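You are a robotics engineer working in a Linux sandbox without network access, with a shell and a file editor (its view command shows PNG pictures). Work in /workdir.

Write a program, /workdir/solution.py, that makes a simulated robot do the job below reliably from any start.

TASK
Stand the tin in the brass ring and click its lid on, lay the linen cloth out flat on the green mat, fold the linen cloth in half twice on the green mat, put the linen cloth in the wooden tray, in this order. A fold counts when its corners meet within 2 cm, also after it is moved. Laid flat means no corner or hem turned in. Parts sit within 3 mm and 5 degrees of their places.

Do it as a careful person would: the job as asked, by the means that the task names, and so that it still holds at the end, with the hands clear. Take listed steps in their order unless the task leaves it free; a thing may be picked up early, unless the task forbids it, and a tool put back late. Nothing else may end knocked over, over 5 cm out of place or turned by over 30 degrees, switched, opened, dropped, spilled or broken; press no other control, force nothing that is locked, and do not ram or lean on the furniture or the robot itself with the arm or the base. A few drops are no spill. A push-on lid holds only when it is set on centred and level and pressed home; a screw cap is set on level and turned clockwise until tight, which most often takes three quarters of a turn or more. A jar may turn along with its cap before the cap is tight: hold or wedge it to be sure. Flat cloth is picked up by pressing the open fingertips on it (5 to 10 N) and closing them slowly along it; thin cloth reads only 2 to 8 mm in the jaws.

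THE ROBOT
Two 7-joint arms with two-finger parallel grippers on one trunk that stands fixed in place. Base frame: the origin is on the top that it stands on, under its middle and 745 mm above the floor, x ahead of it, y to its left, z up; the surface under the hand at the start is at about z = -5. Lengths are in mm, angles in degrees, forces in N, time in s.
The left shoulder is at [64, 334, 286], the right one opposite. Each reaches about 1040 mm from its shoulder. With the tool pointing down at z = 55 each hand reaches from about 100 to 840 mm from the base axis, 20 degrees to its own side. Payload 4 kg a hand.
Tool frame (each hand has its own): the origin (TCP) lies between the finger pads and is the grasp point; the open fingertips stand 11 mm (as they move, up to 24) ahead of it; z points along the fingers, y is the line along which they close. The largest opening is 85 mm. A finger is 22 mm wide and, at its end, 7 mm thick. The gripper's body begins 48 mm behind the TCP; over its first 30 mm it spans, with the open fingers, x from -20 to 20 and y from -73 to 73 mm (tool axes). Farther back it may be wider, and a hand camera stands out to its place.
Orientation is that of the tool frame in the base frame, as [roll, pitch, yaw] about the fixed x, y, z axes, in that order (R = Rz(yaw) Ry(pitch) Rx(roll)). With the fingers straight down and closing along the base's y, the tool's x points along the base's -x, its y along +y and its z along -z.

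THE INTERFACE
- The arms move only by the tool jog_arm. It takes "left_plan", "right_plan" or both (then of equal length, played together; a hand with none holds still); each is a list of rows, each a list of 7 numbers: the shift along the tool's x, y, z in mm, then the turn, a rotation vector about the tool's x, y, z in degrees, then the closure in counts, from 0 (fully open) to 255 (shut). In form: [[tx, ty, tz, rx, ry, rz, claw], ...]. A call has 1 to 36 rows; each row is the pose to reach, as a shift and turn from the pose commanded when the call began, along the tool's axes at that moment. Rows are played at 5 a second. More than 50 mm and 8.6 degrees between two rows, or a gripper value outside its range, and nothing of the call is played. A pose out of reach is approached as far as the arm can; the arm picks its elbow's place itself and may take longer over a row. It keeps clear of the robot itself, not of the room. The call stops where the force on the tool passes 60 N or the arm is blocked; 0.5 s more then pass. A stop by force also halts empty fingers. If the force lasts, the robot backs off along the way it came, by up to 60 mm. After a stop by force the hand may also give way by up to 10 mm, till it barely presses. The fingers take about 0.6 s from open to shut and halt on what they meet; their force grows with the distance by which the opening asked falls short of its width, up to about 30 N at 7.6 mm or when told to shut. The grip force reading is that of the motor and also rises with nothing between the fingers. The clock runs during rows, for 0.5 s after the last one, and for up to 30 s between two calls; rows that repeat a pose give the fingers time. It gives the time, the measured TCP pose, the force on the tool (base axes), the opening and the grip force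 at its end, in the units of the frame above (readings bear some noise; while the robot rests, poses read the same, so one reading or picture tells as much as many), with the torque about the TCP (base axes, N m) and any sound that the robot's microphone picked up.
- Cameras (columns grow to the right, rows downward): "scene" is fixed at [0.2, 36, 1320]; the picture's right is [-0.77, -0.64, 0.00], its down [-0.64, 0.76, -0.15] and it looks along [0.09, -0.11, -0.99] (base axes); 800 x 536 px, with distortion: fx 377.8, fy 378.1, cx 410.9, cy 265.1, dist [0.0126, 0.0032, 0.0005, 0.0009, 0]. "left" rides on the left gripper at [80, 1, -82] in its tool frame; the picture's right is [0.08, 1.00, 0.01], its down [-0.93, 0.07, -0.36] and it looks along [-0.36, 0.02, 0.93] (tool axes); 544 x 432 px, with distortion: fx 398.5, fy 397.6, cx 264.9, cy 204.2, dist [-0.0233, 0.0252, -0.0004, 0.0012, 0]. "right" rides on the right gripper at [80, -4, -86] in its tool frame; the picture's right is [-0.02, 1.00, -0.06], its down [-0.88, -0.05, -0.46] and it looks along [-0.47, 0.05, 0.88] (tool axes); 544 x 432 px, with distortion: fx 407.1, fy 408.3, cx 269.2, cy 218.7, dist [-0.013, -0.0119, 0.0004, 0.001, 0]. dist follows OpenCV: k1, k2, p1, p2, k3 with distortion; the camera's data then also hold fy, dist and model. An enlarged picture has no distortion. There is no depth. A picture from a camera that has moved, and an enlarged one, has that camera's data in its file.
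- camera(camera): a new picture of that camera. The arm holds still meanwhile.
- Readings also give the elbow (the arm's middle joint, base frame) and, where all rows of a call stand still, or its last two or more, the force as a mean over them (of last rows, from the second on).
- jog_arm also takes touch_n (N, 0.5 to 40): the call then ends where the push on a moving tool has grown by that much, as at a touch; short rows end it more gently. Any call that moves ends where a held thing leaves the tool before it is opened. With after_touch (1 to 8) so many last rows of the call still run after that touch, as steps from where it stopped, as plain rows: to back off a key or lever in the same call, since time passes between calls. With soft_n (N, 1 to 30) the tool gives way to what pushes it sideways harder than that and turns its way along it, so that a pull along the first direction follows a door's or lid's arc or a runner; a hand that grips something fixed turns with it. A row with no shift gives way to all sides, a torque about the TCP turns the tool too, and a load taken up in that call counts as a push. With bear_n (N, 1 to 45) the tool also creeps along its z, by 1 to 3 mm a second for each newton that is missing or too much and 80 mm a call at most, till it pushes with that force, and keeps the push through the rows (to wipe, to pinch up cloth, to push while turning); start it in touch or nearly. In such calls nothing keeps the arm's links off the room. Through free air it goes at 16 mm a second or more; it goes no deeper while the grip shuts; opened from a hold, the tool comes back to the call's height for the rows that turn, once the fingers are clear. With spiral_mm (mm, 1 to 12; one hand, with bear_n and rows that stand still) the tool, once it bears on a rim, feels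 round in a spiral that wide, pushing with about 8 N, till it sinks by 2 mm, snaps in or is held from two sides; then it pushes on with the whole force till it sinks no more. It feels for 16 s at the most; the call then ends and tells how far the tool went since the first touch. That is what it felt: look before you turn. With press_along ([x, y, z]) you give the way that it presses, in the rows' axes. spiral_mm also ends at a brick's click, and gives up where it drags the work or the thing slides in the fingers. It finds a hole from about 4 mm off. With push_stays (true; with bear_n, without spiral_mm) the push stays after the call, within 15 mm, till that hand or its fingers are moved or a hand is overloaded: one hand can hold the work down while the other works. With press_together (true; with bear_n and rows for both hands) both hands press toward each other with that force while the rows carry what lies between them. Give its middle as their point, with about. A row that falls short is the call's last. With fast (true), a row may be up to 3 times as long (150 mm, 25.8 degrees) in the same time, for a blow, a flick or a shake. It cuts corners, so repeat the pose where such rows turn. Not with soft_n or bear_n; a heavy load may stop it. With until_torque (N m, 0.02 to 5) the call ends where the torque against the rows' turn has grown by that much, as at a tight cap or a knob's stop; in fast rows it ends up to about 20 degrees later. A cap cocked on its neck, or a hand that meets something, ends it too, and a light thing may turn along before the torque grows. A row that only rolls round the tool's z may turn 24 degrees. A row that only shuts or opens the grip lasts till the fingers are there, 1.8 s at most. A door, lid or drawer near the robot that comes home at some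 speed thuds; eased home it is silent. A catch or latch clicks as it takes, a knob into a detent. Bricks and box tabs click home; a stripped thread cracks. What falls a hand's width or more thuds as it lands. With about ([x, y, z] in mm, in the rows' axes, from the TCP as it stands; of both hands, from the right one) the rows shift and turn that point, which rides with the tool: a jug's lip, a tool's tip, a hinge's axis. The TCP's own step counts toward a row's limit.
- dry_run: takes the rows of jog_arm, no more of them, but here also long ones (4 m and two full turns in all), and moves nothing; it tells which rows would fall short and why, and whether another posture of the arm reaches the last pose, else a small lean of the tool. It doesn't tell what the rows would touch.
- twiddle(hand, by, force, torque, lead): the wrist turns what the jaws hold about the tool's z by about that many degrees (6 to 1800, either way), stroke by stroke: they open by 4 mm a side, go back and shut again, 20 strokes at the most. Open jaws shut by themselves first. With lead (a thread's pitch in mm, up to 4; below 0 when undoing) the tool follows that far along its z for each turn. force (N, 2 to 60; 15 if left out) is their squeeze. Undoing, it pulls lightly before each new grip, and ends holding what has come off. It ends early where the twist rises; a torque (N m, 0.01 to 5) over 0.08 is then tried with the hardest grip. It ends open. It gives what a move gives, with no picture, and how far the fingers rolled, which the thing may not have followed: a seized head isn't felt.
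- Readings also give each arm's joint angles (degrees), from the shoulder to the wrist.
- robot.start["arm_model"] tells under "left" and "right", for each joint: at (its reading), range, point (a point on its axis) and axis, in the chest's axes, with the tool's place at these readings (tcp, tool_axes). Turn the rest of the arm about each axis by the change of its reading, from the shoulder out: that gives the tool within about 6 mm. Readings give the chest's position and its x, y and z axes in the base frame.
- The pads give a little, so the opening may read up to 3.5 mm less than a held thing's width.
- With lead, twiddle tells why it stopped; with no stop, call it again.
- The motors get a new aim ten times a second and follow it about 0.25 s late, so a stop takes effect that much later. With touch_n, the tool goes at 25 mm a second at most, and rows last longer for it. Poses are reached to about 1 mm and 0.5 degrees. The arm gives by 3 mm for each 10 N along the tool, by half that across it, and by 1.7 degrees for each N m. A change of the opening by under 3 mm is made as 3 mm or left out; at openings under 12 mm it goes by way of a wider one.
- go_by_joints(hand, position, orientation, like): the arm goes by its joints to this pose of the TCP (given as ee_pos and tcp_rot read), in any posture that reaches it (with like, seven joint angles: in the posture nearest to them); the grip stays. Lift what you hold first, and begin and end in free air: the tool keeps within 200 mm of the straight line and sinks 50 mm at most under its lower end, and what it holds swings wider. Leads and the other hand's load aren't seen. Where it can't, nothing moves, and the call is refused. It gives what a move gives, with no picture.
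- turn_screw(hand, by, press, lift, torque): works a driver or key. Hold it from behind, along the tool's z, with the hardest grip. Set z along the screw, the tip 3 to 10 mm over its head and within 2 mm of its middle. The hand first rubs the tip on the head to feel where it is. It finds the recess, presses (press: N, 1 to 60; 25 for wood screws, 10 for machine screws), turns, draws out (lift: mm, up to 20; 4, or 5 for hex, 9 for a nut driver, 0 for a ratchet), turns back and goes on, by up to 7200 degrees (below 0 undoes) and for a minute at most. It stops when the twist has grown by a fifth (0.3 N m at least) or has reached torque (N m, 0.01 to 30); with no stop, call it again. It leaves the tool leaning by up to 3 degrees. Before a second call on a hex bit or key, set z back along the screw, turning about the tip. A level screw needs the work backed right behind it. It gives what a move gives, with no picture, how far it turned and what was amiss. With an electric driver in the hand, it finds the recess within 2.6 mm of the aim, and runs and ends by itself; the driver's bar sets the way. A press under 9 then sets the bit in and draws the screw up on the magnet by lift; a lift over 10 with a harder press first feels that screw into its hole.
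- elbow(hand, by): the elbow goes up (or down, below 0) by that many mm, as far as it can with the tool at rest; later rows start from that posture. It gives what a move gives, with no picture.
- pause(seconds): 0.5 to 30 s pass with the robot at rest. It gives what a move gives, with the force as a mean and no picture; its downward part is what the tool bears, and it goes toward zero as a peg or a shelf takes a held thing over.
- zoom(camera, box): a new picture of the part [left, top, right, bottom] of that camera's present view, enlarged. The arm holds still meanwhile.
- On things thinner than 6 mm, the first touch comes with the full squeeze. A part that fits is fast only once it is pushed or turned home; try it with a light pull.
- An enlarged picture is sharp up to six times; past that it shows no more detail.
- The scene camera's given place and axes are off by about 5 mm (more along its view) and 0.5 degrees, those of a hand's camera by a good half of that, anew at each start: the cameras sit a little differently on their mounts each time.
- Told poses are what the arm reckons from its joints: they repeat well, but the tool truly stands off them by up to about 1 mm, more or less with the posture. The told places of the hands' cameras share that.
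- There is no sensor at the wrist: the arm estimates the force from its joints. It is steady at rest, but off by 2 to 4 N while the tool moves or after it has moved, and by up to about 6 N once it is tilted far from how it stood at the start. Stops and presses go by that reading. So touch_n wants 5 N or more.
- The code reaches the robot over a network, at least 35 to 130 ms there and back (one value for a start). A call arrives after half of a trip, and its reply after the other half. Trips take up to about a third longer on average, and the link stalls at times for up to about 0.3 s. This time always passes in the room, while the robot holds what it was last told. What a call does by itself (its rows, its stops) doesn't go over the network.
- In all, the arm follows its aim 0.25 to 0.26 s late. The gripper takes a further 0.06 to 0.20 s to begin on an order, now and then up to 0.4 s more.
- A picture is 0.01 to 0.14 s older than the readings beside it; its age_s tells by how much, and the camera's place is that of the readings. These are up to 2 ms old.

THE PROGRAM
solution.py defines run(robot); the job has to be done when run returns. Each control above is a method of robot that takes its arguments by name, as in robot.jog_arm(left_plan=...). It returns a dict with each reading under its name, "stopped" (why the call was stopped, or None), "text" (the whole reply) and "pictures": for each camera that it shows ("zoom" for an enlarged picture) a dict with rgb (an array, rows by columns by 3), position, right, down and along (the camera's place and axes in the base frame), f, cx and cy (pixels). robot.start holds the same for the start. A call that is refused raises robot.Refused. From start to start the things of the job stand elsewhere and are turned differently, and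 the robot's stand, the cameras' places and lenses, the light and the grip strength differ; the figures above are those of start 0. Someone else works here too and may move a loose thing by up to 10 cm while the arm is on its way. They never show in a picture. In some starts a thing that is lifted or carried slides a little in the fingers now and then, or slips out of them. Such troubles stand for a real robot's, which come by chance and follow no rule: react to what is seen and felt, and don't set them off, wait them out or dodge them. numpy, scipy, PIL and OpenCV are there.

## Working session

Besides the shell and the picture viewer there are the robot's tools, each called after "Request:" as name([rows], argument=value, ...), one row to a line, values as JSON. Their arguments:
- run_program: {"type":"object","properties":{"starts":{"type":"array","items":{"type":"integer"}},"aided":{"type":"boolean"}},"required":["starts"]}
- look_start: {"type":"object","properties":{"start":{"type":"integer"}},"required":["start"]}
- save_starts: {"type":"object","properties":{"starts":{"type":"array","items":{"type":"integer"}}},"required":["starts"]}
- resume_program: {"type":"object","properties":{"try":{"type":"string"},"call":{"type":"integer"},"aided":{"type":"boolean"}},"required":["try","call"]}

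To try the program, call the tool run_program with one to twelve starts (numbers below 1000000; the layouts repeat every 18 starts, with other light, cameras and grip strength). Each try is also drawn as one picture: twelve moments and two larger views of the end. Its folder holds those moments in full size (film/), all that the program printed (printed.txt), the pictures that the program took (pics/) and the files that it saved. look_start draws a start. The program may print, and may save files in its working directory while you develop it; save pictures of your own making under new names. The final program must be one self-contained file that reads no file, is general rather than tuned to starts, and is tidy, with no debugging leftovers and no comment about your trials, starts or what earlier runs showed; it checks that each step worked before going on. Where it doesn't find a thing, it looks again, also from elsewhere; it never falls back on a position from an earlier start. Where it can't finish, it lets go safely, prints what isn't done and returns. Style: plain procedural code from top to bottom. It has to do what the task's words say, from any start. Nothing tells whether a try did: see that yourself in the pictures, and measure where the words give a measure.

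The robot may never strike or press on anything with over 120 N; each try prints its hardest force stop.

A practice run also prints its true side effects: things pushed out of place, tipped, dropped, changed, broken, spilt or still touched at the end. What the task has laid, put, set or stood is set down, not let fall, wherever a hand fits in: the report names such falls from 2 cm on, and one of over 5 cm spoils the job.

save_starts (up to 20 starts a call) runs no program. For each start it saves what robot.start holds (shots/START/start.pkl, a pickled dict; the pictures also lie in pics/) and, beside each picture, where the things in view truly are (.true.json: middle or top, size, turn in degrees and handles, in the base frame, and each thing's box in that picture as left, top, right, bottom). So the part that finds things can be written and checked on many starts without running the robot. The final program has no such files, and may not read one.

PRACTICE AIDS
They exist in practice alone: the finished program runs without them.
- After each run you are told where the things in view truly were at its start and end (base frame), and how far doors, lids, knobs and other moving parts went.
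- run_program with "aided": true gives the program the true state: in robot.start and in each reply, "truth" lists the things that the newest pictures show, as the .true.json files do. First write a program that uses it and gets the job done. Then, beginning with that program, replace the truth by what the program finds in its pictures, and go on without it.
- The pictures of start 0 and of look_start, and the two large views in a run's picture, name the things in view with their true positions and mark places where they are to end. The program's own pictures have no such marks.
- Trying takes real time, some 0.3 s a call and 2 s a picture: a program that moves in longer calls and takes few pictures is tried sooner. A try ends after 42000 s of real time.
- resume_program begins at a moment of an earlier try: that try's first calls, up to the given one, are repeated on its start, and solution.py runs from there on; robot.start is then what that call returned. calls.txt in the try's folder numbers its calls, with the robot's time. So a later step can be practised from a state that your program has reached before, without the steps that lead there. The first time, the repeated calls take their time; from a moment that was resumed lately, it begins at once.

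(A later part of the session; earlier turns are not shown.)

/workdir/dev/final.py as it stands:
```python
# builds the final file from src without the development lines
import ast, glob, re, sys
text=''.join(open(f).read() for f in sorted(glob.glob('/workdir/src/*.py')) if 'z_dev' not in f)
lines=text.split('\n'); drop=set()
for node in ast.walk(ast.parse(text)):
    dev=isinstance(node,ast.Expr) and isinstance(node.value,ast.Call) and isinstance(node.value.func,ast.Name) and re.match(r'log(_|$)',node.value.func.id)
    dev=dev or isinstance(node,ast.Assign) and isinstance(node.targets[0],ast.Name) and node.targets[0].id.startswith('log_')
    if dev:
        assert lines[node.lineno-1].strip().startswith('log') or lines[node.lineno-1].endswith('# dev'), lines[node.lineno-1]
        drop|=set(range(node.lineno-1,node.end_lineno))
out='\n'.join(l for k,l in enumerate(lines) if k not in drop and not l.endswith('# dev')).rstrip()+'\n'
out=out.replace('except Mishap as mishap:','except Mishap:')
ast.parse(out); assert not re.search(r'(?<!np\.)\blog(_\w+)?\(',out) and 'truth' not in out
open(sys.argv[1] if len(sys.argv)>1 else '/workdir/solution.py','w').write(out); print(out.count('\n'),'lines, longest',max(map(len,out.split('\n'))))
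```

```bash
cd /workdir; cat src/f_fold.py
```

```text
# ---------------------------------------------------------------- folding the cloth and putting it away

OVERHANG = 22  # how far an end of the cloth is put over the table's edge, to be taken there by its faces
INSET = 21  # how far from the corners of that end the hands take it
ROUGH, NEAT, FAIR = 16, 7.5, 10.5  # how far the outline may be off after the first fold, after the second, and later
FOUR_LAYERS = 2.2  # the jaws read more than this on the cloth folded twice

# The hands' way in the second fold, as (share of the way, height).
ARC = (.03, 30), (.2, 92), (.42, 150), (.6, 150), (.8, 98), (.94, 52), (1, 22)


def finger_pose(xy, height, yaw, opening, tilt, splay):
    """The pose with the front fingertip at xy. Tilt points the fingers to the rear, splay points them to the tray."""
    q = np.array([0, 0, 0, yaw, 0, 0, claw(opening)], float)
    pads = Rotation.from_euler('ZX', [yaw, tilt], degrees=True)
    axes = (pads * Rotation.from_euler('Y', splay, degrees=True)).as_matrix() @ np.diag([-1., 1., -1.])
    turned, q[4:6] = yaw_and_lean(axes)
    q[3] += wrap(turned - yaw)
    q[:3] = (lifted(xy, S['z0'] + height) + pads.apply([0, opening / 2, 11 * np.sin(np.radians(splay))])
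             - axes[:, 2] * tip_ahead(opening))
    return q


def near_enough(hand, *poses):
    return all((joints := posture(hand, q)) is not None and joints[3] > 19 and joints[5] < 111 for q in poses)


def play_rows(rows):
    if play({hand: [row[hand] for row in rows] for hand in HANDS}):
        raise Mishap('a move with the cloth was stopped')


def ends_of(corners):
    """The rear and the front corners, the left one first in each pair."""
    order = corners[np.argsort(corners @ S['v'])]
    return [two[np.argsort(-two @ S['u'])] for two in (order[:2], order[2:])]


def folded_ends(cloth, square, allowed):
    """The ends of the folded cloth. Layers that do not cover each other show in the size and shape of its outline."""
    if cloth is None:
        raise Mishap('the folded cloth was not found')
    corners, wavy, blunt = four_sides(cloth)
    rear, front = ends_of(corners)
    sizes = side_lengths(corners) if square else np.array([length(left - right) for left, right in (rear, front)])
    excess = sizes - S['side'] / 2
    log('NOTE', 'excess', excess.round(), 'wavy %.0f blunt %.0f' % (wavy, blunt.max()), 'gap', log_gap(square))
    if max(-excess.min() - 2, excess.max(), wavy + 2, blunt.max() + 1) > allowed + leeway():
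        raise Mishap('the folded cloth\'s corners do not meet')
    return rear, front


def check_open_corner(cloth, toward, find):
    """Where all four corners meet, the top layer has to reach the outline, and none may stand up in a slanting view."""
    corners = four_sides(cloth)[0]
    corners = np.roll(corners, -np.argmax(corners @ toward), 0)
    outward = unit(corners[0] - corners[2])
    if top_layer_short(cloth, corners) > 13.5 + leeway():
        raise Mishap('the top layer of the cloth falls short')
    log_tag('slant')
    slanting = find(look_at(corners[0] - outward * 20, 190, lean=outward * 40))
    if slanting is not None: log('NOTE', 'stands', (slanting['edge'] @ outward).max() - (cloth['edge'] @ outward).max(), 'gap', log_gap(True)); log_cloth(None)  # dev
    if slanting is not None and (slanting['edge'] @ outward).max() - (cloth['edge'] @ outward).max() > 9 + leeway():
        raise Mishap('a corner of the cloth stands up')


def overhangs_of(cloth, rear, front, depth):
    """How far the folded cloth reaches beyond the table where each hand will take it, by sight and by its depth."""
    places = [spot(corner @ S['u'] - SIDE[hand] * INSET, S['table edge'] + OVERHANG)
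              for hand, corner in zip(HANDS, front)]
    seen = np.array([OVERHANG + hem_beyond(cloth['picture'], xy, S['v']) for xy in places])
    told = rear @ S['v'] + depth - S['front'] - S['table edge']
    overhangs = told + np.clip(seen - told, -8, 8) / 2
    log('overhangs', dict(zip(HANDS, overhangs.round(1))), seen, told)
    return np.where(front @ S['v'] > S['front'] - 9, overhangs, 0)


def scoop_poses(along, overhang, tilt, splay):
    """The poses by which the front finger gets below an overhanging end, those that shut the jaws, and where they do.

    A hand that can lie flat enough reaches in under the end. A steeper one pins the cloth with its rear finger and
    turns the end up against it with the front one, easing off once so that the hem cannot jam across the jaws.
    """
    def at(out, height, opening):
        return finger_pose(spot(along, S['table edge'] + out), height, heading(S['u']), opening, tilt, splay)

    cos, sin = way(tilt)
    if tilt < 38:
        flap = np.interp(tilt, [20, 30], [36, 29])
        pin, wide, touching = overhang - flap, (flap + 10) / cos, (flap - 3) / cos
        openings = np.linspace(wide, touching + 4, 3), (*np.linspace(touching, 13, 6), 20, 20, 16, 13, 0, 0)
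        below, shutting = ([at(pin + w * cos, np.interp(w, [13, touching - 10, touching], [6, 8, 3]) - w * sin, w)
                            for w in part] for part in openings)
    else:
        wide, pin = 85 if tilt < 45 else 70, np.interp(tilt, [30, 55], [overhang - 26, 4])
        level, last = np.interp(tilt, [30, 55], [4 + 11 * abs(way(splay)[1]), 0]), max(4 - pin, 0) / cos
        below = [at(out, -32, wide) for out in (overhang + 10, 4)] + [at(4, level - last * sin, wide)]
        shutting = [at(pin + min(w, last) * cos, level - min(w, last) * sin, w)
                    for w in (*np.linspace(wide, 29, 6), 25, 21, 17, 13, 0, 0)]
    return [at(overhang + 12 - 60 * cos, 110, wide), at(overhang + 11, 25, wide)] + below, shutting, pin


def edge_tilt(hand, along, overhang, splay):
    """The flattest tilt with which the hand can work at the table's edge."""
    for tilt in range(66 if hand == 'left' else 26, 7, -1):
        around, shutting, _ = scoop_poses(along, overhang, tilt, splay)
        if near_enough(hand, *around, *shutting):
            break
    return tilt


def take_at_edge(front, overhangs, splays):
    """Take all layers of the overhanging end near its two corners.

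    Returns for each hand where it holds the cloth, its tilt, and the length of the flap that reaches into its jaws.
    """
    places = {hand: corner @ S['u'] - SIDE[hand] * INSET for hand, corner in zip(HANDS, front)}
    overhangs = dict(zip(HANDS, overhangs))
    tilts = {hand: edge_tilt(hand, places[hand], overhangs[hand], splays[hand]) for hand in HANDS}
    plans = {hand: scoop_poses(places[hand], overhangs[hand], tilts[hand], splays[hand]) for hand in HANDS}
    around = [dict(zip(HANDS, both)) for both in zip(plans['left'][0], plans['right'][0])]
    log('tilts', tilts, splays)
    jump('right', around[0]['right'])
    jump('left', changed(around[0]['left'], around[0]['left'][:2] + S['u'] * 30))
    if play(in_step(around, 10, 7)):
        raise Mishap('the way round the table\'s edge was blocked')
    log_hand('under'); log_peek('right'); log_peek('left')
    if play({'left': plans['left'][1], 'right': [around[-1]['right']] * 10 + plans['right'][1]}):
        raise Mishap('the jaws were stopped at the table\'s edge')
    log_hand('taken'); log_peek('right'); log_peek('left')
    check_held()
    return ({hand: spot(places[hand], S['table edge'] + plans[hand][2]) for hand in HANDS}, tilts,
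            {hand: overhangs[hand] - plans[hand][2] for hand in HANDS})


def toward_right_foot(along):
    """How much (-1 to 1) the right hand's work at the table's edge should give way along the mat for its reach."""
    off = FOOT['right'] - spot(along, 0)
    return np.clip(off @ S['u'] / 120, -1, 1) * np.interp(-off @ S['v'], [560, 615], [0, 1])


def fold_once(corners):
    """Lift the cloth by the middles of two opposite hems and lay it across the mat, one end over the table's edge."""
    middles = (corners + np.roll(corners, -1, 0)) / 2
    left, right = middles[np.argmax(middles @ S['u']) - np.array([0, 2])]
    axis, span = heading(left - right), length(left - right) - 26
    middle = (left + right) / 2 + way(axis + 90) * 3.5  # the lower half loses a little in the fold
    axis, turns = heading(S['u']) + wrap(axis - heading(S['u'])), (0, 180)
    goals = {hand: q for hand, turn in zip(HANDS, turns)
             for q in pinch_poses(hand, middle + SIDE[hand] * way(axis) * span / 2, axis)
             if abs(q[3] - axis - turn) < 1}
    if len(goals) < 2:
        raise Mishap('the middles of the hems are out of reach')
    pinch(goals)
    half, along = S['side'] / 2, S['work'] - 84 + 55 * toward_right_foot(S['work'] - 35)
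    less = np.interp(edge_tilt('right', along, OVERHANG, 0), [20, 26], [8, 6])  # a steep hand misses an end that droops
    rest = spot(along, S['table edge'] + OVERHANG - less - half)
    across = heading(S['u']) - 90 - np.degrees(less / half)

    def at(xy, angle, height):
        return pair(xy, angle, span - 2, height, turns)

    def before_rest(distance, height):
        return at(rest + way(across + 90) * distance, across, height)

    run_up = next((d for d in range(280, 220, -10) if usable('right', before_rest(d, half - 12)['right'])), 220)
    air = rest + way(across + 90) * run_up
    carry([at(middle, axis, 30), at(middle, axis, half + 15)], 25)
    check_held()
    carry([at(middle + (air - middle) * t, axis + (across - axis) * t, half + 15) for t in np.linspace(0, 1, 9)], 25)
    log('AT air', run_up)
    grazing = (run_up, half - 12), (165, half - 30)  # the hems are brushed backward before they bear any weight
    carry([before_rest(*point) for point in (*grazing, (112, half - 65), (62, 65), (20, 25), (8, 10), (0, 6))], 18)
    check_held()
    log_hand('laid')
    let_go(across)
    log('FOLD1')
    cloth = look_at_cloth(rest + S['u'] * 65 + S['v'] * 15, 500)
    rear, front = folded_ends(cloth, False, ROUGH)
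    return rear, front, overhangs_of(cloth, rear, front, S['side'])


def fold_again(rear, front, overhangs):
    """Take both layers of the overhanging end by its corners and lay it on the other end."""
    half, square, give = S['side'] / 2, heading(S['u']), min(toward_right_foot(front[1] @ S['u']), 0)
    splays = {'left': 14 - 16 * give, 'right': 10 * give}
    while splays['left'] < 42 and edge_tilt('left', front[0] @ S['u'] - INSET, overhangs[0], splays['left']) < 45:
        splays['left'] += 1
    if np.abs(overhangs - OVERHANG + [0, 4]).max() > 10:
        raise Mishap('the end of the cloth does not lie at the table\'s edge')
    held, tilts, flaps = take_at_edge(front, overhangs, splays)
    turn = wrap(heading(front.mean(0) - rear.mean(0)) + 90 - square)
    leftward, forward = way(square + turn), way(square + turn - 90)
    hems = {hand: corner - leftward * SIDE[hand] * INSET for hand, corner in zip(HANDS, rear)}
    goal = {hand: hems[hand] + leftward * 3 + forward * (flaps[hand] + 9 + 2 * SIDE[hand]) for hand in HANDS}

    def one(hand, t, height, opening, last_tilt):
        return finger_pose(held[hand] + (goal[hand] - held[hand]) * t, height, square + turn * t, opening,
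                           np.interp(t, [0, .6], [tilts[hand], last_tilt]), splays[hand])

    last = {hand: next((tilt for tilt in range(0, 24, 2) if usable(hand, one(hand, 1.04, 9, 34, tilt))), 24)
            for hand in HANDS}

    def at(t, height, opening=0):
        return {hand: one(hand, t, min(height, half - 5 - flaps[hand]), opening, last[hand]) for hand in HANDS}

    carry([at(t, height) for t, height in ARC], 16)
    for hand in HANDS:  # stiff cloth pushes its lower half along
        slid = 8 + hem_beyond(snap(hand), hems[hand] - forward * 8, -forward)
        log('NOTE', 'slid', slid); log_cloth(None)
        goal[hand] -= forward * .7 * slid
    carry([at(1, 20), at(1, 9)], 16)
    log_hand('over'); log_peek('right'); log_peek('left')
    check_held()
    tipping_flaps = [at(1 + k / 60, 12 + 3 * k, 34) for k in range(6)]
    play_rows([at(1, 9, w) for w in (13, 20, 27, 34)] + tipping_flaps)
    lift_off(wide=True)
    log('FOLD2', last)
    cloth = look_at_cloth(rear.mean(0) + S['v'] * half / 2, 380)
    rear, front = folded_ends(cloth, True, NEAT)
    if stripe_order(cloth, grown(cloth['mask'], -10)) < .65 * S['stripe order']:
        raise Mishap('a layer of the cloth was left behind in the fold')
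    check_open_corner(cloth, S['u'] - S['v'], lambda picture: find_cloth(mat_view(picture)))
    return rear, front


def slide_to_edge(rear, front):
    """Slide the folded cloth under the left hand's open fingertips through a quarter turn, until its open side overhangs.

    Returns the corners at the mat's edge and how far the cloth overhangs at each.
    """
    half, middle, last = S['side'] / 2, (rear + front).mean(0) / 2, heading(S['u']) - 90
    first = last + 90 + wrap(heading(front[0] - rear[0]) - last)
    along = middle @ S['u'] + 40 - 60 * min(toward_right_foot(front[1] @ S['u']), 0)
    goal = spot(along, S['table edge'] + OVERHANG - half / 2)

    def at(t, height=0):
        angle = first + (last - first) * min(1, 1.3 * t)
        return hold_pose('left', middle + (goal - middle) * t + way(angle) * 30, height, angle, 85)

    for _ in range(3):
        park('right')
        set_down({'left': at(0)})
        level = pose('left')[2] - at(0)[2] - 1
        if move('left', *(at(t, level) for t in np.linspace(0, 1, 20)), step=9):
            break
        log_hand('pushed %.1f' % level, 'left')
        lift_off(['left'])
        cloth = look_at_cloth(goal, 380)
        rear, front = folded_ends(cloth, False, FAIR)
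        overhangs = overhangs_of(cloth, rear, front, half)
        if np.abs(overhangs - OVERHANG).max() < 8:
            return front, overhangs
        first = last + wrap(heading(rear[0] - rear[1]) - 90 - last)
        middle = rear.mean(0) + way(first) * half / 2
    raise Mishap('the folded cloth could not be slid to the table\'s edge')


def put_in_tray(front, overhangs):
    """Take the folded cloth by its open side, all four corners in one hand, and draw it in over the tray's rear rim."""
    half, square = S['side'] / 2, heading(S['u'])
    bay, angle, size = S['bay']
    angle = square + wrap(angle - square)
    ahead, rim = way(angle - 90), -size[1] / 2 - TRAY_WALL
    lines = {hand: bay + way(angle) * SIDE[hand] * (length(front[0] - front[1]) / 2 - INSET) for hand in HANDS}
    splays, last = {'right': min(16 * toward_right_foot(front[1] @ S['u']), 0)}, {'left': 25, 'right': 0}
    for hand in ('right', 'left'):
        splays.setdefault(hand, abs(splays['right']) + 14)
        while splays[hand] < 60 and not near_enough(hand, *(
                finger_pose(lines[hand] + ahead * out, height, angle, 0, last[hand], splays[hand])
                for out, height in ((rim - 25, half + 35), (half / 2 + 5, 45)))):
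            splays[hand] += 1
    held, tilts, flaps = take_at_edge(front, overhangs, splays)
    if opening('left') < FOUR_LAYERS:
        raise Mishap('not all corners came into the jaws')

    def lifting(t, height):
        return {hand: finger_pose(held[hand] - (S['v'] * 70 + S['u'] * 90 * t) * t, height - flaps[hand], square, 0,
                                  tilts[hand] * (1 - t) + last[hand] * t, splays[hand]) for hand in HANDS}

    def laying(out, height, bent=0, opening=0):
        return {hand: finger_pose(lines[hand] + ahead * (out + opening - bent * flaps[hand]),
                                  height - (1 - bent) * flaps[hand], angle, opening, last[hand], splays[hand])
                for hand in HANDS}

    carry([lifting(.15, 55), lifting(.55, half - 10), lifting(1, half + 35)], 18)
    check_held()
    log_hand('hung'); log_peek('scene')
    carry([laying(rim - 22, half + 40)], 20)
    end = min(half / 2, size[1] / 2 - 35 + flaps['left'])
    carry([laying(rim - 22, half + 12), laying(rim + 15, half), laying(end - 30, 45, 1), laying(end, 25, 1),
           laying(end, TRAY_FLOOR + 6, 1)], 16)
    log_hand('in tray'); log_peek('left')
    check_held()
    leaving = (0, 6, 9), (0, 6, 13), (0, 8, 13), (.3, 14, 13), (.7, 20, 13), (1, 26, 13), (1, 48, 13)
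    play({hand: [laying(end + on * max(flaps[hand] - 18, 0), TRAY_FLOOR + up, 1, max(opening(hand), 4) + gap)[hand]
                 for on, up, gap in leaving] for hand in HANDS})
    play(in_step([{hand: changed(hand, pose(hand)[:2] + S['u'] * 45 - S['v'] * 30, rise=90) for hand in HANDS}], 25, 7))
    park('left')
    log('TRAY'); log_tag('bay')
    cloth = find_cloth_in_bay(look_at(bay, 360))
    log_cloth(cloth)
    folded_ends(cloth, True, FAIR)
    if cloth['hidden'].mean() > .2:
        raise Mishap('the cloth lies on the tray\'s rim')
    check_open_corner(cloth, S['u'] + S['v'], find_cloth_in_bay)
    park('right')


def fold_flat(corners):
    front, overhangs = slide_to_edge(*fold_again(*fold_once(corners)))
    survey_tray('lid on the tin')
    put_in_tray(front, overhangs)


def fold_and_put_away():
    """Fold the cloth and put it in the tray. If it comes out badly, begin again."""
    while True:
        corners = lay_flat()
        try:
            return fold_flat(corners)
        except Mishap as mishap:
            log('MISHAP', mishap)
            put_down()
```

```bash
cd /workdir; cp -r src src_104; cd dev; python3 final.py /tmp/chk.py; cat lint.py | head -40; cd ..; cat src/*.py dev/guard.py > solution.py; python3 -c "import ast;ast.parse(open('solution.py').read())"; cat dev/sum.sh; cat dev/t62.py
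```

```text
1895 lines, longest 122
import ast,re,sys,builtins
src=open('/workdir/solution.py').read(); tree=ast.parse(src)
loads={n.id for n in ast.walk(tree) if isinstance(n,ast.Name) and isinstance(n.ctx,ast.Load)}
top=set()
for n in tree.body:
    if isinstance(n,(ast.FunctionDef,ast.ClassDef)): top.add(n.name)
    elif isinstance(n,ast.Assign): top|={x.id for t in n.targets for x in ast.walk(t) if isinstance(x,ast.Name)}
    elif isinstance(n,(ast.Import,ast.ImportFrom)): top|={a.asname or a.name for a in n.names}
print('unused top',top-loads-{'run'})
for f in tree.body:
    if isinstance(f,ast.FunctionDef):
        st={n.id for n in ast.walk(f) if isinstance(n,ast.Name) and isinstance(n.ctx,ast.Store)}|{a.arg for a in ast.walk(f) if isinstance(a,ast.arg)}|{n.name for n in ast.walk(f) if isinstance(n,(ast.FunctionDef,ast.ExceptHandler)) and n is not f and n.name}
        ld={n.id for n in ast.walk(f) if isinstance(n,ast.Name) and isinstance(n.ctx,ast.Load)}
        if st-ld-{'_'}: print(f.name,'unused',st-ld-{'_'})
        if ld-st-top-set(dir(builtins)): print(f.name,'undefined',ld-st-top-set(dir(builtins)))
        if st&top: print(f.name,'shadows',st&top)
for k,l in enumerate(src.split('\n')):
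    if len(l)>125: print(k+1,len(l))
for d in $(ls -d /workdir/runs/$1* | sort -t t -k4 -n); do echo -n "$(basename $d | sed 's/.*start//'): "; awk '/^CLOTH/{if(!f)printf "%d ",$2*100+.5} /^span/{printf "(%d%s) ",$2,$3} /^MISHAP/{f=0;printf "[M:%s %s %s] ",$3,$4,$NF} /^pull back/{printf "PB "} /^smooth/{printf "s"} /^square/{printf "q"} /^pull in/{printf "PI "} /^fetch/{printf "F "} /^shake/{printf "SH "} /^FOLD/{f=1;printf "%s ",$1} /^NOTE/{$1="";printf "{%s } ",$0} /^TRAY/{printf "TRAY "} /out of reach/{printf "OOR "} /refused/{printf "REF "} /^seated/{printf "spiral "} /^moved/{printf "moved "} /left the tool/{printf "SLIP "} /^take /{printf "%s ",$2} /Error|GiveUp:|Mishap:/{printf "<<%s>> ",substr($0,length($0)-30)} /^END r/{printf "t=%d rt=%s",$4,$6}' $d/log.txt | sed 's/\.0\b//g; s/{ unreachable }/!/g; s/heights /h/g; s/excess //g; s/, / /g; s/wavy /w/g; s/blunt /b/g; s/gap /G/g; s/{ edge [0-9]* }//; s/{ /{/g; s/ }/}/g'; echo; done
import glob,re,numpy as np,sys
def attempts(runs):
  for r in runs:
    for f in sorted(glob.glob(f'/workdir/runs/{r}_start*/log.txt')):
        st=int(f.split('start')[1].split('/')[0]); L=open(f).read().split('\n'); cur=None; last=None; seen=None;true=None
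        for l in L:
            if l.startswith('CLOTH'): last=(float(l.split()[1]),np.array(eval(l[l.index('[['):])))
            if l.startswith('   seen'): seen=l
            if l.startswith('   true'): true=l
            if l.startswith('  snap'): snap=int(l.split()[1])
            if l.startswith('FOLD1'):
                if cur: yield cur
                cur=dict(run=r,st=st,flat=last,seen=seen,true=true,stages=[],end='',snap=snap,stands=[])
            if cur and l.startswith('NOTE excess'):
                m=re.match(r'NOTE excess (\[.*\]) wavy (\S+) blunt (\S+) gap (\S+)',l)
                cur['stages'].append(dict(ex=np.array(eval(m[1])),w=float(m[2]),b=float(m[3]),G=int(m[4]) if m[4]!='None' else -1,P=last[1],snap=snap))
            if cur and l.startswith('NOTE stands'): cur['stands'].append(float(l.split()[2]))
            if cur and l.startswith('TRAY'): cur['tray']=len(cur['stages'])
            if cur and l.startswith('MISHAP'): cur['end']=l[7:]; yield cur; cur=None
        if cur: yield cur
if __name__=='__main__':
  for a in attempts(sys.argv[1:]):
    if not a['stages']: continue
    s=a['stages']; P=s[0]['P']; o=np.argsort(P[:,1]); R,F=P[o[:2]],P[o[2:]]
    R=R[np.argsort(R[:,2])];F=F[np.argsort(F[:,2])]
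    sides=np.array(eval(re.search(r'\[.*?\]',a['seen'])[0]))
    t=f"{a['st']:3d} {a['flat'][0]*100:3.0f} sl{338-sides.min():3.0f} R{(R[1]-R[0]).tolist()} F{(F[1]-F[0]).tolist()} G1={s[0]['G']}"
    if len(s)>1: t+=f" | {np.ptp(s[1]['P'],axis=0).tolist()} G2={s[1]['G']}"
    if 'tray' in a and len(s)>a['tray']: t+=f" | {np.ptp(s[-1]['P'],axis=0).tolist()} GT={s[-1]['G']}"
    print(t.replace(', ',' '),a['end'][-12:])
```

Request:
run_program(starts=[1002,1003,253,257,260,262,263,266,268,264,265,271], aided=true)

```text
start 1002: the program ran to its end; ended at 1711 s after 628 calls; force stops 0; side effects: none; picture: runs/104_start1002/film.png
truly, at the start (base frame, mm): wooden tray middle [540.0, -444.0, 5.0], turned 124.0 degrees; wax tin middle [518.0, -465.0, 14.0], turned 124.0 degrees; tin lid middle [478.0, -388.0, 5.0], turned 124.0 degrees; linen cloth middle [331.0, -637.0, 13.0], its own corners [[353.0, -601.0, -6.0], [351.0, -508.0, 10.0], [254.0, -707.0, 6.0], [360.0, -739.0, -6.0]], 28% lying open; green mat top [35.0, -116.0, -7.0], turned 128.0 degrees; wooden tray top [518.0, -412.0, -1.0], turned 124.0 degrees; letter i block middle [470.0, -654.0, 5.0], turned 130.0 degrees; metal furniture bar middle [431.0, -726.0, 3.0], turned 118.0 degrees; star block middle [573.0, -693.0, 6.0], turned 163.0 degrees
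truly, at the end (base frame, mm): wooden tray middle [542.0, -449.0, 5.0], turned 123.0 degrees; wax tin middle [584.0, -551.0, 14.0], turned 126.0 degrees; tin lid middle [584.0, -551.0, 26.0], turned 125.0 degrees; linen cloth middle [531.0, -416.0, 4.0], its own corners [[547.0, -303.0, 9.0], [551.0, -313.0, 12.0], [550.0, -310.0, 1.0], [548.0, -305.0, 8.0]], 26% lying open; green mat top [35.0, -116.0, -7.0], turned 128.0 degrees; wooden tray top [521.0, -417.0, -1.0], turned 123.0 degrees; letter i block middle [470.0, -654.0, 5.0], turned 130.0 degrees; star block middle [573.0, -693.0, 6.0], turned 163.0 degrees; metal furniture bar middle [431.0, -726.0, 3.0], turned 118.0 degrees; wooden reglet middle [504.0, -770.0, 3.0], turned 115.0 degrees; spring quoin middle [419.0, -870.0, 10.0], turned 138.0 degrees

start 1003: the program ran to its end; ended at 2316 s after 870 calls; force stops 0; side effects: none; picture: runs/104_start1003/film.png
truly, at the start (base frame, mm): wooden tray middle [533.0, -450.0, 11.0], turned 120.0 degrees; wax tin middle [508.0, -470.0, 21.0], turned 120.0 degrees; tin lid middle [472.0, -388.0, 11.0], turned 120.0 degrees; linen cloth middle [267.0, -613.0, 18.0], its own corners [[292.0, -585.0, -1.0], [297.0, -495.0, 13.0], [195.0, -688.0, -1.0], [305.0, -673.0, -1.0]], 26% lying open; green mat top [61.0, -109.0, -1.0], turned 123.0 degrees; wooden tray top [512.0, -415.0, 5.0], turned 120.0 degrees; letter i block middle [490.0, -692.0, 10.0], turned 132.0 degrees; star block middle [572.0, -707.0, 10.0], turned 111.0 degrees; wooden reglet middle [451.0, -752.0, 8.0], turned 112.0 degrees; letter b block middle [598.0, -797.0, 11.0], turned 86.0 degrees; metal furniture bar middle [420.0, -824.0, 8.0], turned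 122.0 degrees
truly, at the end (base frame, mm): wooden tray middle [533.0, -450.0, 11.0], turned 120.0 degrees; wax tin middle [572.0, -559.0, 21.0], turned 120.0 degrees; tin lid middle [572.0, -559.0, 33.0], turned 120.0 degrees; linen cloth middle [291.0, -184.0, 1.0], its own corners [[331.0, 41.0, 1.0], [73.0, -134.0, 9.0], [243.0, -406.0, 7.0], [517.0, -228.0, -1.0]], 94% lying open; green mat top [61.0, -109.0, -1.0], turned 123.0 degrees; wooden tray top [513.0, -415.0, 5.0], turned 120.0 degrees; letter i block middle [490.0, -692.0, 10.0], turned 132.0 degrees; wooden reglet middle [451.0, -752.0, 8.0], turned 112.0 degrees

start 253: the program ran to its end; ended at 2193 s after 847 calls; force stops 0; side effects: linen is still touched; picture: runs/104_start253/film.png
truly, at the start (base frame, mm): wooden tray middle [588.0, -295.0, 5.0], turned 134.0 degrees; wax tin middle [569.0, -322.0, 15.0], turned 134.0 degrees; tin lid middle [515.0, -250.0, 5.0], turned 134.0 degrees; linen cloth middle [436.0, -510.0, 15.0], its own corners [[452.0, -484.0, -7.0], [451.0, -386.0, -3.0], [346.0, -565.0, -7.0], [467.0, -601.0, 3.0]], 27% lying open; wooden tray top [559.0, -265.0, -1.0], turned 134.0 degrees; letter i block middle [555.0, -537.0, 4.0], turned 110.0 degrees; metal furniture bar middle [499.0, -657.0, 3.0], turned 127.0 degrees; spring quoin middle [434.0, -676.0, 10.0], turned 157.0 degrees; wooden reglet middle [590.0, -638.0, 3.0], turned 151.0 degrees; star block middle [653.0, -540.0, 3.0], turned 112.0 degrees; letter b block middle [705.0, -620.0, 4.0], turned 158.0 degrees
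truly, at the end (base frame, mm): wooden tray middle [588.0, -295.0, 5.0], turned 134.0 degrees; wax tin middle [651.0, -393.0, 15.0], turned 134.0 degrees; tin lid middle [651.0, -393.0, 27.0], turned 134.0 degrees; linen cloth middle [307.0, -62.0, -6.0], its own corners [[301.0, 172.0, -7.0], [84.0, -76.0, -6.0], [313.0, -299.0, -3.0], [539.0, -49.0, -7.0]], 96% lying open; wooden tray top [560.0, -265.0, -1.0], turned 134.0 degrees

start 257: the program ran to its end; ended at 2130 s after 757 calls; force stops 1, the hardest at 79 N; side effects: linen is still touched; picture: runs/104_start257/film.png
truly, at the start (base frame, mm): wooden tray middle [606.0, -463.0, 4.0], turned 131.0 degrees; wax tin middle [588.0, -484.0, 12.0], turned 131.0 degrees; tin lid middle [543.0, -418.0, 4.0], turned 131.0 degrees; linen cloth middle [386.0, -656.0, 11.0], its own corners [[420.0, -635.0, -7.0], [411.0, -532.0, 19.0], [271.0, -677.0, -7.0], [414.0, -756.0, -7.0]], 27% lying open; green mat top [107.0, -165.0, -7.0], turned 130.0 degrees; wooden tray top [583.0, -436.0, -1.0], turned 131.0 degrees; letter i block middle [561.0, -643.0, 5.0], turned 159.0 degrees; wooden reglet middle [545.0, -733.0, 3.0], turned 156.0 degrees; star block middle [664.0, -702.0, 5.0], turned 172.0 degrees
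truly, at the end (base frame, mm): wooden tray middle [608.0, -463.0, 4.0], turned 131.0 degrees; wax tin middle [659.0, -551.0, 12.0], turned 131.0 degrees; tin lid middle [659.0, -551.0, 23.0], turned 131.0 degrees; linen cloth middle [367.0, -157.0, -3.0], its own corners [[190.0, -202.0, -4.0], [188.0, -197.0, -2.0], [445.0, 7.0, 3.0], [452.0, 2.0, -8.0]], 47% lying open; green mat top [107.0, -165.0, -7.0], turned 130.0 degrees; wooden tray top [585.0, -436.0, -1.0], turned 131.0 degrees; letter i block middle [561.0, -643.0, 5.0], turned 159.0 degrees

start 260: the program ran to its end; ended at 2071 s after 771 calls; force stops 0; side effects: none; picture: runs/104_start260/film.png
truly, at the start (base frame, mm): wooden tray middle [542.0, -462.0, 7.0], turned 127.0 degrees; wax tin middle [521.0, -484.0, 16.0], turned 127.0 degrees; tin lid middle [478.0, -411.0, 7.0], turned 127.0 degrees; linen cloth middle [301.0, -586.0, 16.0], its own corners [[329.0, -569.0, -4.0], [347.0, -467.0, 3.0], [199.0, -608.0, -4.0], [257.0, -715.0, -4.0]], 31% lying open; green mat top [81.0, -131.0, -5.0], turned 123.0 degrees; wooden tray top [518.0, -432.0, 2.0], turned 127.0 degrees; letter i block middle [512.0, -685.0, 6.0], turned 83.0 degrees
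truly, at the end (base frame, mm): wooden tray middle [542.0, -462.0, 7.0], turned 127.0 degrees; tin lid middle [592.0, -560.0, 28.0], turned 127.0 degrees; linen cloth middle [393.0, -148.0, -10.0], its own corners [[176.0, -99.0, -4.0], [389.0, 40.0, -64.0], [585.0, -217.0, -62.0], [350.0, -344.0, 26.0]], 78% lying open; wooden tray top [519.0, -432.0, 2.0], turned 127.0 degrees; letter i block middle [512.0, -685.0, 6.0], turned 83.0 degrees

start 262: the program ran to its end; ended at 2233 s after 808 calls; force stops 0; side effects: linen is still touched; picture: runs/104_start262/film.png
truly, at the start (base frame, mm): wooden tray middle [495.0, -425.0, 12.0], turned 128.0 degrees; wax tin middle [474.0, -448.0, 21.0], turned 128.0 degrees; tin lid middle [428.0, -372.0, 12.0], turned 128.0 degrees; linen cloth middle [252.0, -601.0, 22.0], its own corners [[280.0, -612.0, 0.0], [328.0, -510.0, 14.0], [151.0, -623.0, 0.0], [274.0, -681.0, 0.0]], 23% lying open; green mat top [24.0, -88.0, -1.0], turned 123.0 degrees; wooden tray top [471.0, -393.0, 6.0], turned 128.0 degrees; letter i block middle [406.0, -661.0, 11.0], turned 155.0 degrees; wooden reglet middle [387.0, -721.0, 9.0], turned 147.0 degrees; star block middle [502.0, -705.0, 11.0], turned 101.0 degrees; spring quoin middle [308.0, -780.0, 17.0], turned 109.0 degrees; metal furniture bar middle [406.0, -821.0, 9.0], turned 116.0 degrees; letter b block middle [507.0, -820.0, 12.0], turned 145.0 degrees
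truly, at the end (base frame, mm): wooden tray middle [495.0, -425.0, 12.0], turned 128.0 degrees; wax tin middle [546.0, -527.0, 21.0], turned 127.0 degrees; tin lid middle [546.0, -527.0, 33.0], turned 127.0 degrees; linen cloth middle [332.0, -108.0, -6.0], its own corners [[332.0, 83.0, -61.0], [506.0, -180.0, -64.0], [286.0, -323.0, 0.0], [111.0, -63.0, 5.0]], 79% lying open; star block middle [502.0, -705.0, 11.0], turned 101.0 degrees

start 263: the program ran to its end; ended at 1204 s after 433 calls; force stops 0; side effects: none; picture: runs/104_start263/film.png
truly, at the start (base frame, mm): wooden tray middle [605.0, -405.0, 3.0], turned 131.0 degrees; wax tin middle [586.0, -428.0, 12.0], turned 131.0 degrees; tin lid middle [538.0, -358.0, 3.0], turned 131.0 degrees; linen cloth middle [375.0, -548.0, 8.0], its own corners [[408.0, -547.0, -9.0], [447.0, -437.0, 0.0], [305.0, -570.0, -3.0], [378.0, -665.0, -9.0]], 31% lying open; green mat top [97.0, -93.0, -9.0], turned 128.0 degrees; wooden tray top [580.0, -376.0, -3.0], turned 131.0 degrees; letter i block middle [541.0, -580.0, 2.0], turned 148.0 degrees; wooden reglet middle [525.0, -688.0, 0.0], turned 121.0 degrees; metal furniture bar middle [530.0, -787.0, 1.0], turned 120.0 degrees; spring quoin middle [431.0, -842.0, 7.0], turned 146.0 degrees; star block middle [639.0, -689.0, 3.0], turned 164.0 degrees; letter b block middle [650.0, -768.0, 3.0], turned 152.0 degrees
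truly, at the end (base frame, mm): wooden tray middle [606.0, -405.0, 3.0], turned 131.0 degrees; wax tin middle [662.0, -500.0, 12.0], turned 131.0 degrees; tin lid middle [662.0, -500.0, 23.0], turned 132.0 degrees; linen cloth middle [578.0, -369.0, 1.0], its own corners [[598.0, -264.0, 3.0], [592.0, -259.0, -3.0], [596.0, -257.0, 2.0], [596.0, -256.0, 3.0]], 26% lying open; green mat top [97.0, -93.0, -9.0], turned 128.0 degrees; wooden tray top [580.0, -376.0, -3.0], turned 131.0 degrees; letter i block middle [541.0, -580.0, 2.0], turned 148.0 degrees; wooden reglet middle [525.0, -688.0, 0.0], turned 121.0 degrees; star block middle [639.0, -689.0, 3.0], turned 164.0 degrees; metal furniture bar middle [530.0, -787.0, 1.0], turned 120.0 degrees; letter b block middle [650.0, -768.0, 3.0], turned 152.0 degrees; spring quoin middle [431.0, -842.0, 7.0], turned 146.0 degrees

start 266: the program ran to its end; ended at 2237 s after 846 calls; force stops 0; side effects: linen is still touched; picture: runs/104_start266/film.png
truly, at the start (base frame, mm): wooden tray middle [628.0, -475.0, 7.0], turned 128.0 degrees; wax tin middle [608.0, -502.0, 17.0], turned 128.0 degrees; tin lid middle [560.0, -424.0, 7.0], turned 128.0 degrees; linen cloth middle [424.0, -641.0, 14.0], its own corners [[449.0, -617.0, -5.0], [435.0, -523.0, 13.0], [332.0, -717.0, -5.0], [484.0, -691.0, -5.0]], 27% lying open; wooden tray top [603.0, -443.0, 1.0], turned 128.0 degrees; letter i block middle [537.0, -673.0, 5.0], turned 84.0 degrees; wooden reglet middle [556.0, -779.0, 4.0], turned 129.0 degrees; star block middle [679.0, -723.0, 7.0], turned 141.0 degrees; spring quoin middle [439.0, -847.0, 11.0], turned -180.0 degrees; metal furniture bar middle [533.0, -862.0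, 5.0], turned 114.0 degrees; letter b block middle [673.0, -828.0, 6.0], turned 89.0 degrees
truly, at the end (base frame, mm): wooden tray middle [629.0, -475.0, 7.0], turned 128.0 degrees; tin lid middle [683.0, -579.0, 30.0], turned 128.0 degrees; linen cloth middle [328.0, -173.0, -4.0], its own corners [[295.0, -401.0, -2.0], [110.0, -151.0, 16.0], [355.0, 51.0, -5.0], [556.0, -200.0, 5.0]], 95% lying open; wooden tray top [603.0, -443.0, 1.0], turned 128.0 degrees; letter i block middle [537.0, -673.0, 5.0], turned 84.0 degrees

start 268: the program ran to its end; ended at 1336 s after 511 calls; force stops 0; side effects: none; picture: runs/104_start268/film.png
truly, at the start (base frame, mm): wooden tray middle [658.0, -556.0, 3.0], turned 125.0 degrees; wax tin middle [636.0, -577.0, 12.0], turned 125.0 degrees; tin lid middle [595.0, -501.0, 3.0], turned 125.0 degrees; linen cloth middle [443.0, -681.0, 11.0], its own corners [[457.0, -765.0, -7.0], [475.0, -554.0, -9.0], [439.0, -618.0, -9.0], [463.0, -734.0, -9.0]], 25% lying open; green mat top [127.0, -156.0, -9.0], turned 125.0 degrees; wooden tray top [636.0, -524.0, -3.0], turned 125.0 degrees; letter i block middle [528.0, -686.0, 2.0], turned 136.0 degrees; spring quoin middle [408.0, -848.0, 8.0], turned 72.0 degrees; star block middle [592.0, -784.0, 3.0], turned 109.0 degrees; metal furniture bar middle [493.0, -852.0, 1.0], turned 120.0 degrees; wooden reglet middle [553.0, -828.0, 0.0], turned 112.0 degrees
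truly, at the end (base frame, mm): wooden tray middle [658.0, -556.0, 3.0], turned 125.0 degrees; wax tin middle [703.0, -657.0, 12.0], turned 125.0 degrees; tin lid middle [703.0, -657.0, 24.0], turned 124.0 degrees; linen cloth middle [637.0, -515.0, -1.0], its own corners [[664.0, -407.0, -1.0], [655.0, -404.0, -2.0], [665.0, -422.0, 2.0], [660.0, -404.0, -3.0]], 26% lying open; green mat top [127.0, -156.0, -9.0], turned 125.0 degrees; wooden tray top [636.0, -524.0, -3.0], turned 125.0 degrees; letter i block middle [528.0, -686.0, 2.0], turned 136.0 degrees; star block middle [592.0, -784.0, 3.0], turned 109.0 degrees; wooden reglet middle [553.0, -828.0, 0.0], turned 112.0 degrees; spring quoin middle [408.0, -848.0, 8.0], turned 72.0 degrees; metal furniture bar middle [493.0, -852.0, 1.0], turned 120.0 degrees; letter b block middle [661.0, -817.0, 2.0], turned 145.0 degrees

start 264: the program ran to its end; ended at 1330 s after 495 calls; force stops 0; side effects: none; picture: runs/104_start264/film.png
truly, at the start (base frame, mm): wooden tray middle [540.0, -444.0, 5.0], turned 124.0 degrees; wax tin middle [518.0, -465.0, 14.0], turned 124.0 degrees; tin lid middle [478.0, -388.0, 5.0], turned 124.0 degrees; linen cloth middle [331.0, -637.0, 13.0], its own corners [[353.0, -601.0, -6.0], [351.0, -508.0, 10.0], [254.0, -707.0, 6.0], [360.0, -739.0, -6.0]], 28% lying open; green mat top [35.0, -116.0, -7.0], turned 128.0 degrees; wooden tray top [518.0, -412.0, -1.0], turned 124.0 degrees; letter i block middle [470.0, -654.0, 5.0], turned 130.0 degrees; metal furniture bar middle [431.0, -726.0, 3.0], turned 118.0 degrees; star block middle [573.0, -693.0, 6.0], turned 163.0 degrees; wooden reglet middle [504.0, -770.0, 3.0], turned 115.0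 degrees
truly, at the end (base frame, mm): wooden tray middle [540.0, -444.0, 5.0], turned 124.0 degrees; wax tin middle [585.0, -545.0, 14.0], turned 124.0 degrees; tin lid middle [585.0, -545.0, 26.0], turned 124.0 degrees; linen cloth middle [528.0, -407.0, 3.0], its own corners [[549.0, -297.0, 0.0], [547.0, -299.0, 10.0], [548.0, -300.0, 6.0], [548.0, -301.0, 1.0]], 25% lying open; green mat top [35.0, -116.0, -7.0], turned 128.0 degrees; wooden tray top [519.0, -412.0, -1.0], turned 124.0 degrees; letter i block middle [470.0, -654.0, 5.0], turned 130.0 degrees; star block middle [573.0, -693.0, 6.0], turned 163.0 degrees; metal furniture bar middle [431.0, -726.0, 3.0], turned 118.0 degrees; wooden reglet middle [504.0, -770.0, 3.0], turned 115.0 degrees; letter b block middle [584.0, -816.0, 5.0], turned 138.0 degrees; spring quoin middle [419.0, -870.0, 10.0], turned 138.0 degrees
truly, parts that move: third window handle turns from 0 (shut) to 90 (open) degrees: 0 at the start, 0 to 0 on the way, 0 at the end

start 265: the program ran to its end; ended at 1224 s after 468 calls; force stops 1, the hardest at 72 N; side effects: none; picture: runs/104_start265/film.png
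truly, at the start (base frame, mm): wooden tray middle [533.0, -450.0, 11.0], turned 120.0 degrees; wax tin middle [508.0, -470.0, 21.0], turned 120.0 degrees; tin lid middle [472.0, -388.0, 11.0], turned 120.0 degrees; linen cloth middle [267.0, -613.0, 18.0], its own corners [[292.0, -585.0, -1.0], [297.0, -495.0, 13.0], [195.0, -688.0, -1.0], [305.0, -673.0, -1.0]], 26% lying open; green mat top [61.0, -109.0, -1.0], turned 123.0 degrees; wooden tray top [512.0, -415.0, 5.0], turned 120.0 degrees; letter i block middle [490.0, -692.0, 10.0], turned 132.0 degrees; wooden reglet middle [451.0, -752.0, 8.0], turned 112.0 degrees; star block middle [572.0, -707.0, 10.0], turned 111.0 degrees; metal furniture bar middle [420.0, -824.0, 8.0], turned 122.0 degrees; letter b block middle [598.0, -797.0, 11.0], turned 86.0 degrees; spring quoin middle [354.0, -862.0, 16.0], turned 117.0 degrees; type chase middle [615.0, -939.0, 11.0], turned 89.0 degrees
truly, at the end (base frame, mm): wooden tray middle [533.0, -450.0, 11.0], turned 120.0 degrees; wax tin middle [572.0, -559.0, 21.0], turned 120.0 degrees; tin lid middle [572.0, -559.0, 33.0], turned 120.0 degrees; linen cloth middle [518.0, -413.0, 10.0], its own corners [[551.0, -314.0, 7.0], [548.0, -307.0, 14.0], [548.0, -303.0, 9.0], [548.0, -306.0, 5.0]], 26% lying open; green mat top [61.0, -109.0, -1.0], turned 123.0 degrees; wooden tray top [512.0, -415.0, 5.0], turned 120.0 degrees; letter i block middle [490.0, -692.0, 10.0], turned 132.0 degrees; star block middle [572.0, -707.0, 10.0], turned 111.0 degrees; wooden reglet middle [451.0, -752.0, 8.0], turned 112.0 degrees; metal furniture bar middle [420.0, -824.0, 8.0], turned 122.0 degrees; letter b block middle [598.0, -797.0, 11.0], turned 86.0 degrees;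 spring quoin middle [354.0, -862.0, 16.0], turned 117.0 degrees

start 271: the program ran to its end; ended at 835 s after 334 calls; force stops 0; side effects: none; picture: runs/104_start271/film.png
truly, at the start (base frame, mm): wooden tray middle [588.0, -295.0, 5.0], turned 134.0 degrees; wax tin middle [569.0, -322.0, 15.0], turned 134.0 degrees; tin lid middle [515.0, -250.0, 5.0], turned 134.0 degrees; linen cloth middle [436.0, -510.0, 15.0], its own corners [[452.0, -484.0, -7.0], [451.0, -386.0, -3.0], [346.0, -565.0, -7.0], [467.0, -601.0, 3.0]], 27% lying open; green mat top [59.0, -36.0, -7.0], turned 134.0 degrees; wooden tray top [559.0, -265.0, -1.0], turned 134.0 degrees; spring quoin middle [434.0, -676.0, 10.0], turned 157.0 degrees; metal furniture bar middle [499.0, -657.0, 3.0], turned 127.0 degrees; letter i block middle [555.0, -537.0, 4.0], turned 110.0 degrees; wooden reglet middle [590.0, -638.0, 3.0], turned 151.0 degrees; star block middle [653.0, -540.0, 3.0], turned 112.0 degrees; letter b block middle [705.0, -620.0, 4.0], turned 158.0 degrees
truly, at the end (base frame, mm): wooden tray middle [590.0, -297.0, 5.0], turned 134.0 degrees; wax tin middle [656.0, -394.0, 15.0], turned 134.0 degrees; tin lid middle [656.0, -394.0, 27.0], turned 134.0 degrees; linen cloth middle [564.0, -259.0, 2.0], its own corners [[569.0, -151.0, -1.0], [570.0, -150.0, 0.0], [566.0, -148.0, 5.0], [568.0, -150.0, 10.0]], 26% lying open; green mat top [59.0, -36.0, -7.0], turned 134.0 degrees; wooden tray top [562.0, -268.0, -1.0], turned 134.0 degrees; letter i block middle [555.0, -537.0, 4.0], turned 110.0 degrees; metal furniture bar middle [499.0, -657.0, 3.0], turned 127.0 degrees; star block middle [653.0, -540.0, 3.0], turned 112.0 degrees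; wooden reglet middle [590.0, -638.0, 3.0], turned 151.0 degrees; spring quoin middle [434.0, -676.0, 10.0], turned 157.0 degrees; letter b block middle [705.0, -620.0, 4.0], turned 158.0 degrees; type chase middle [703.0, -791.0, 5.0], turned 146.0 degrees
```

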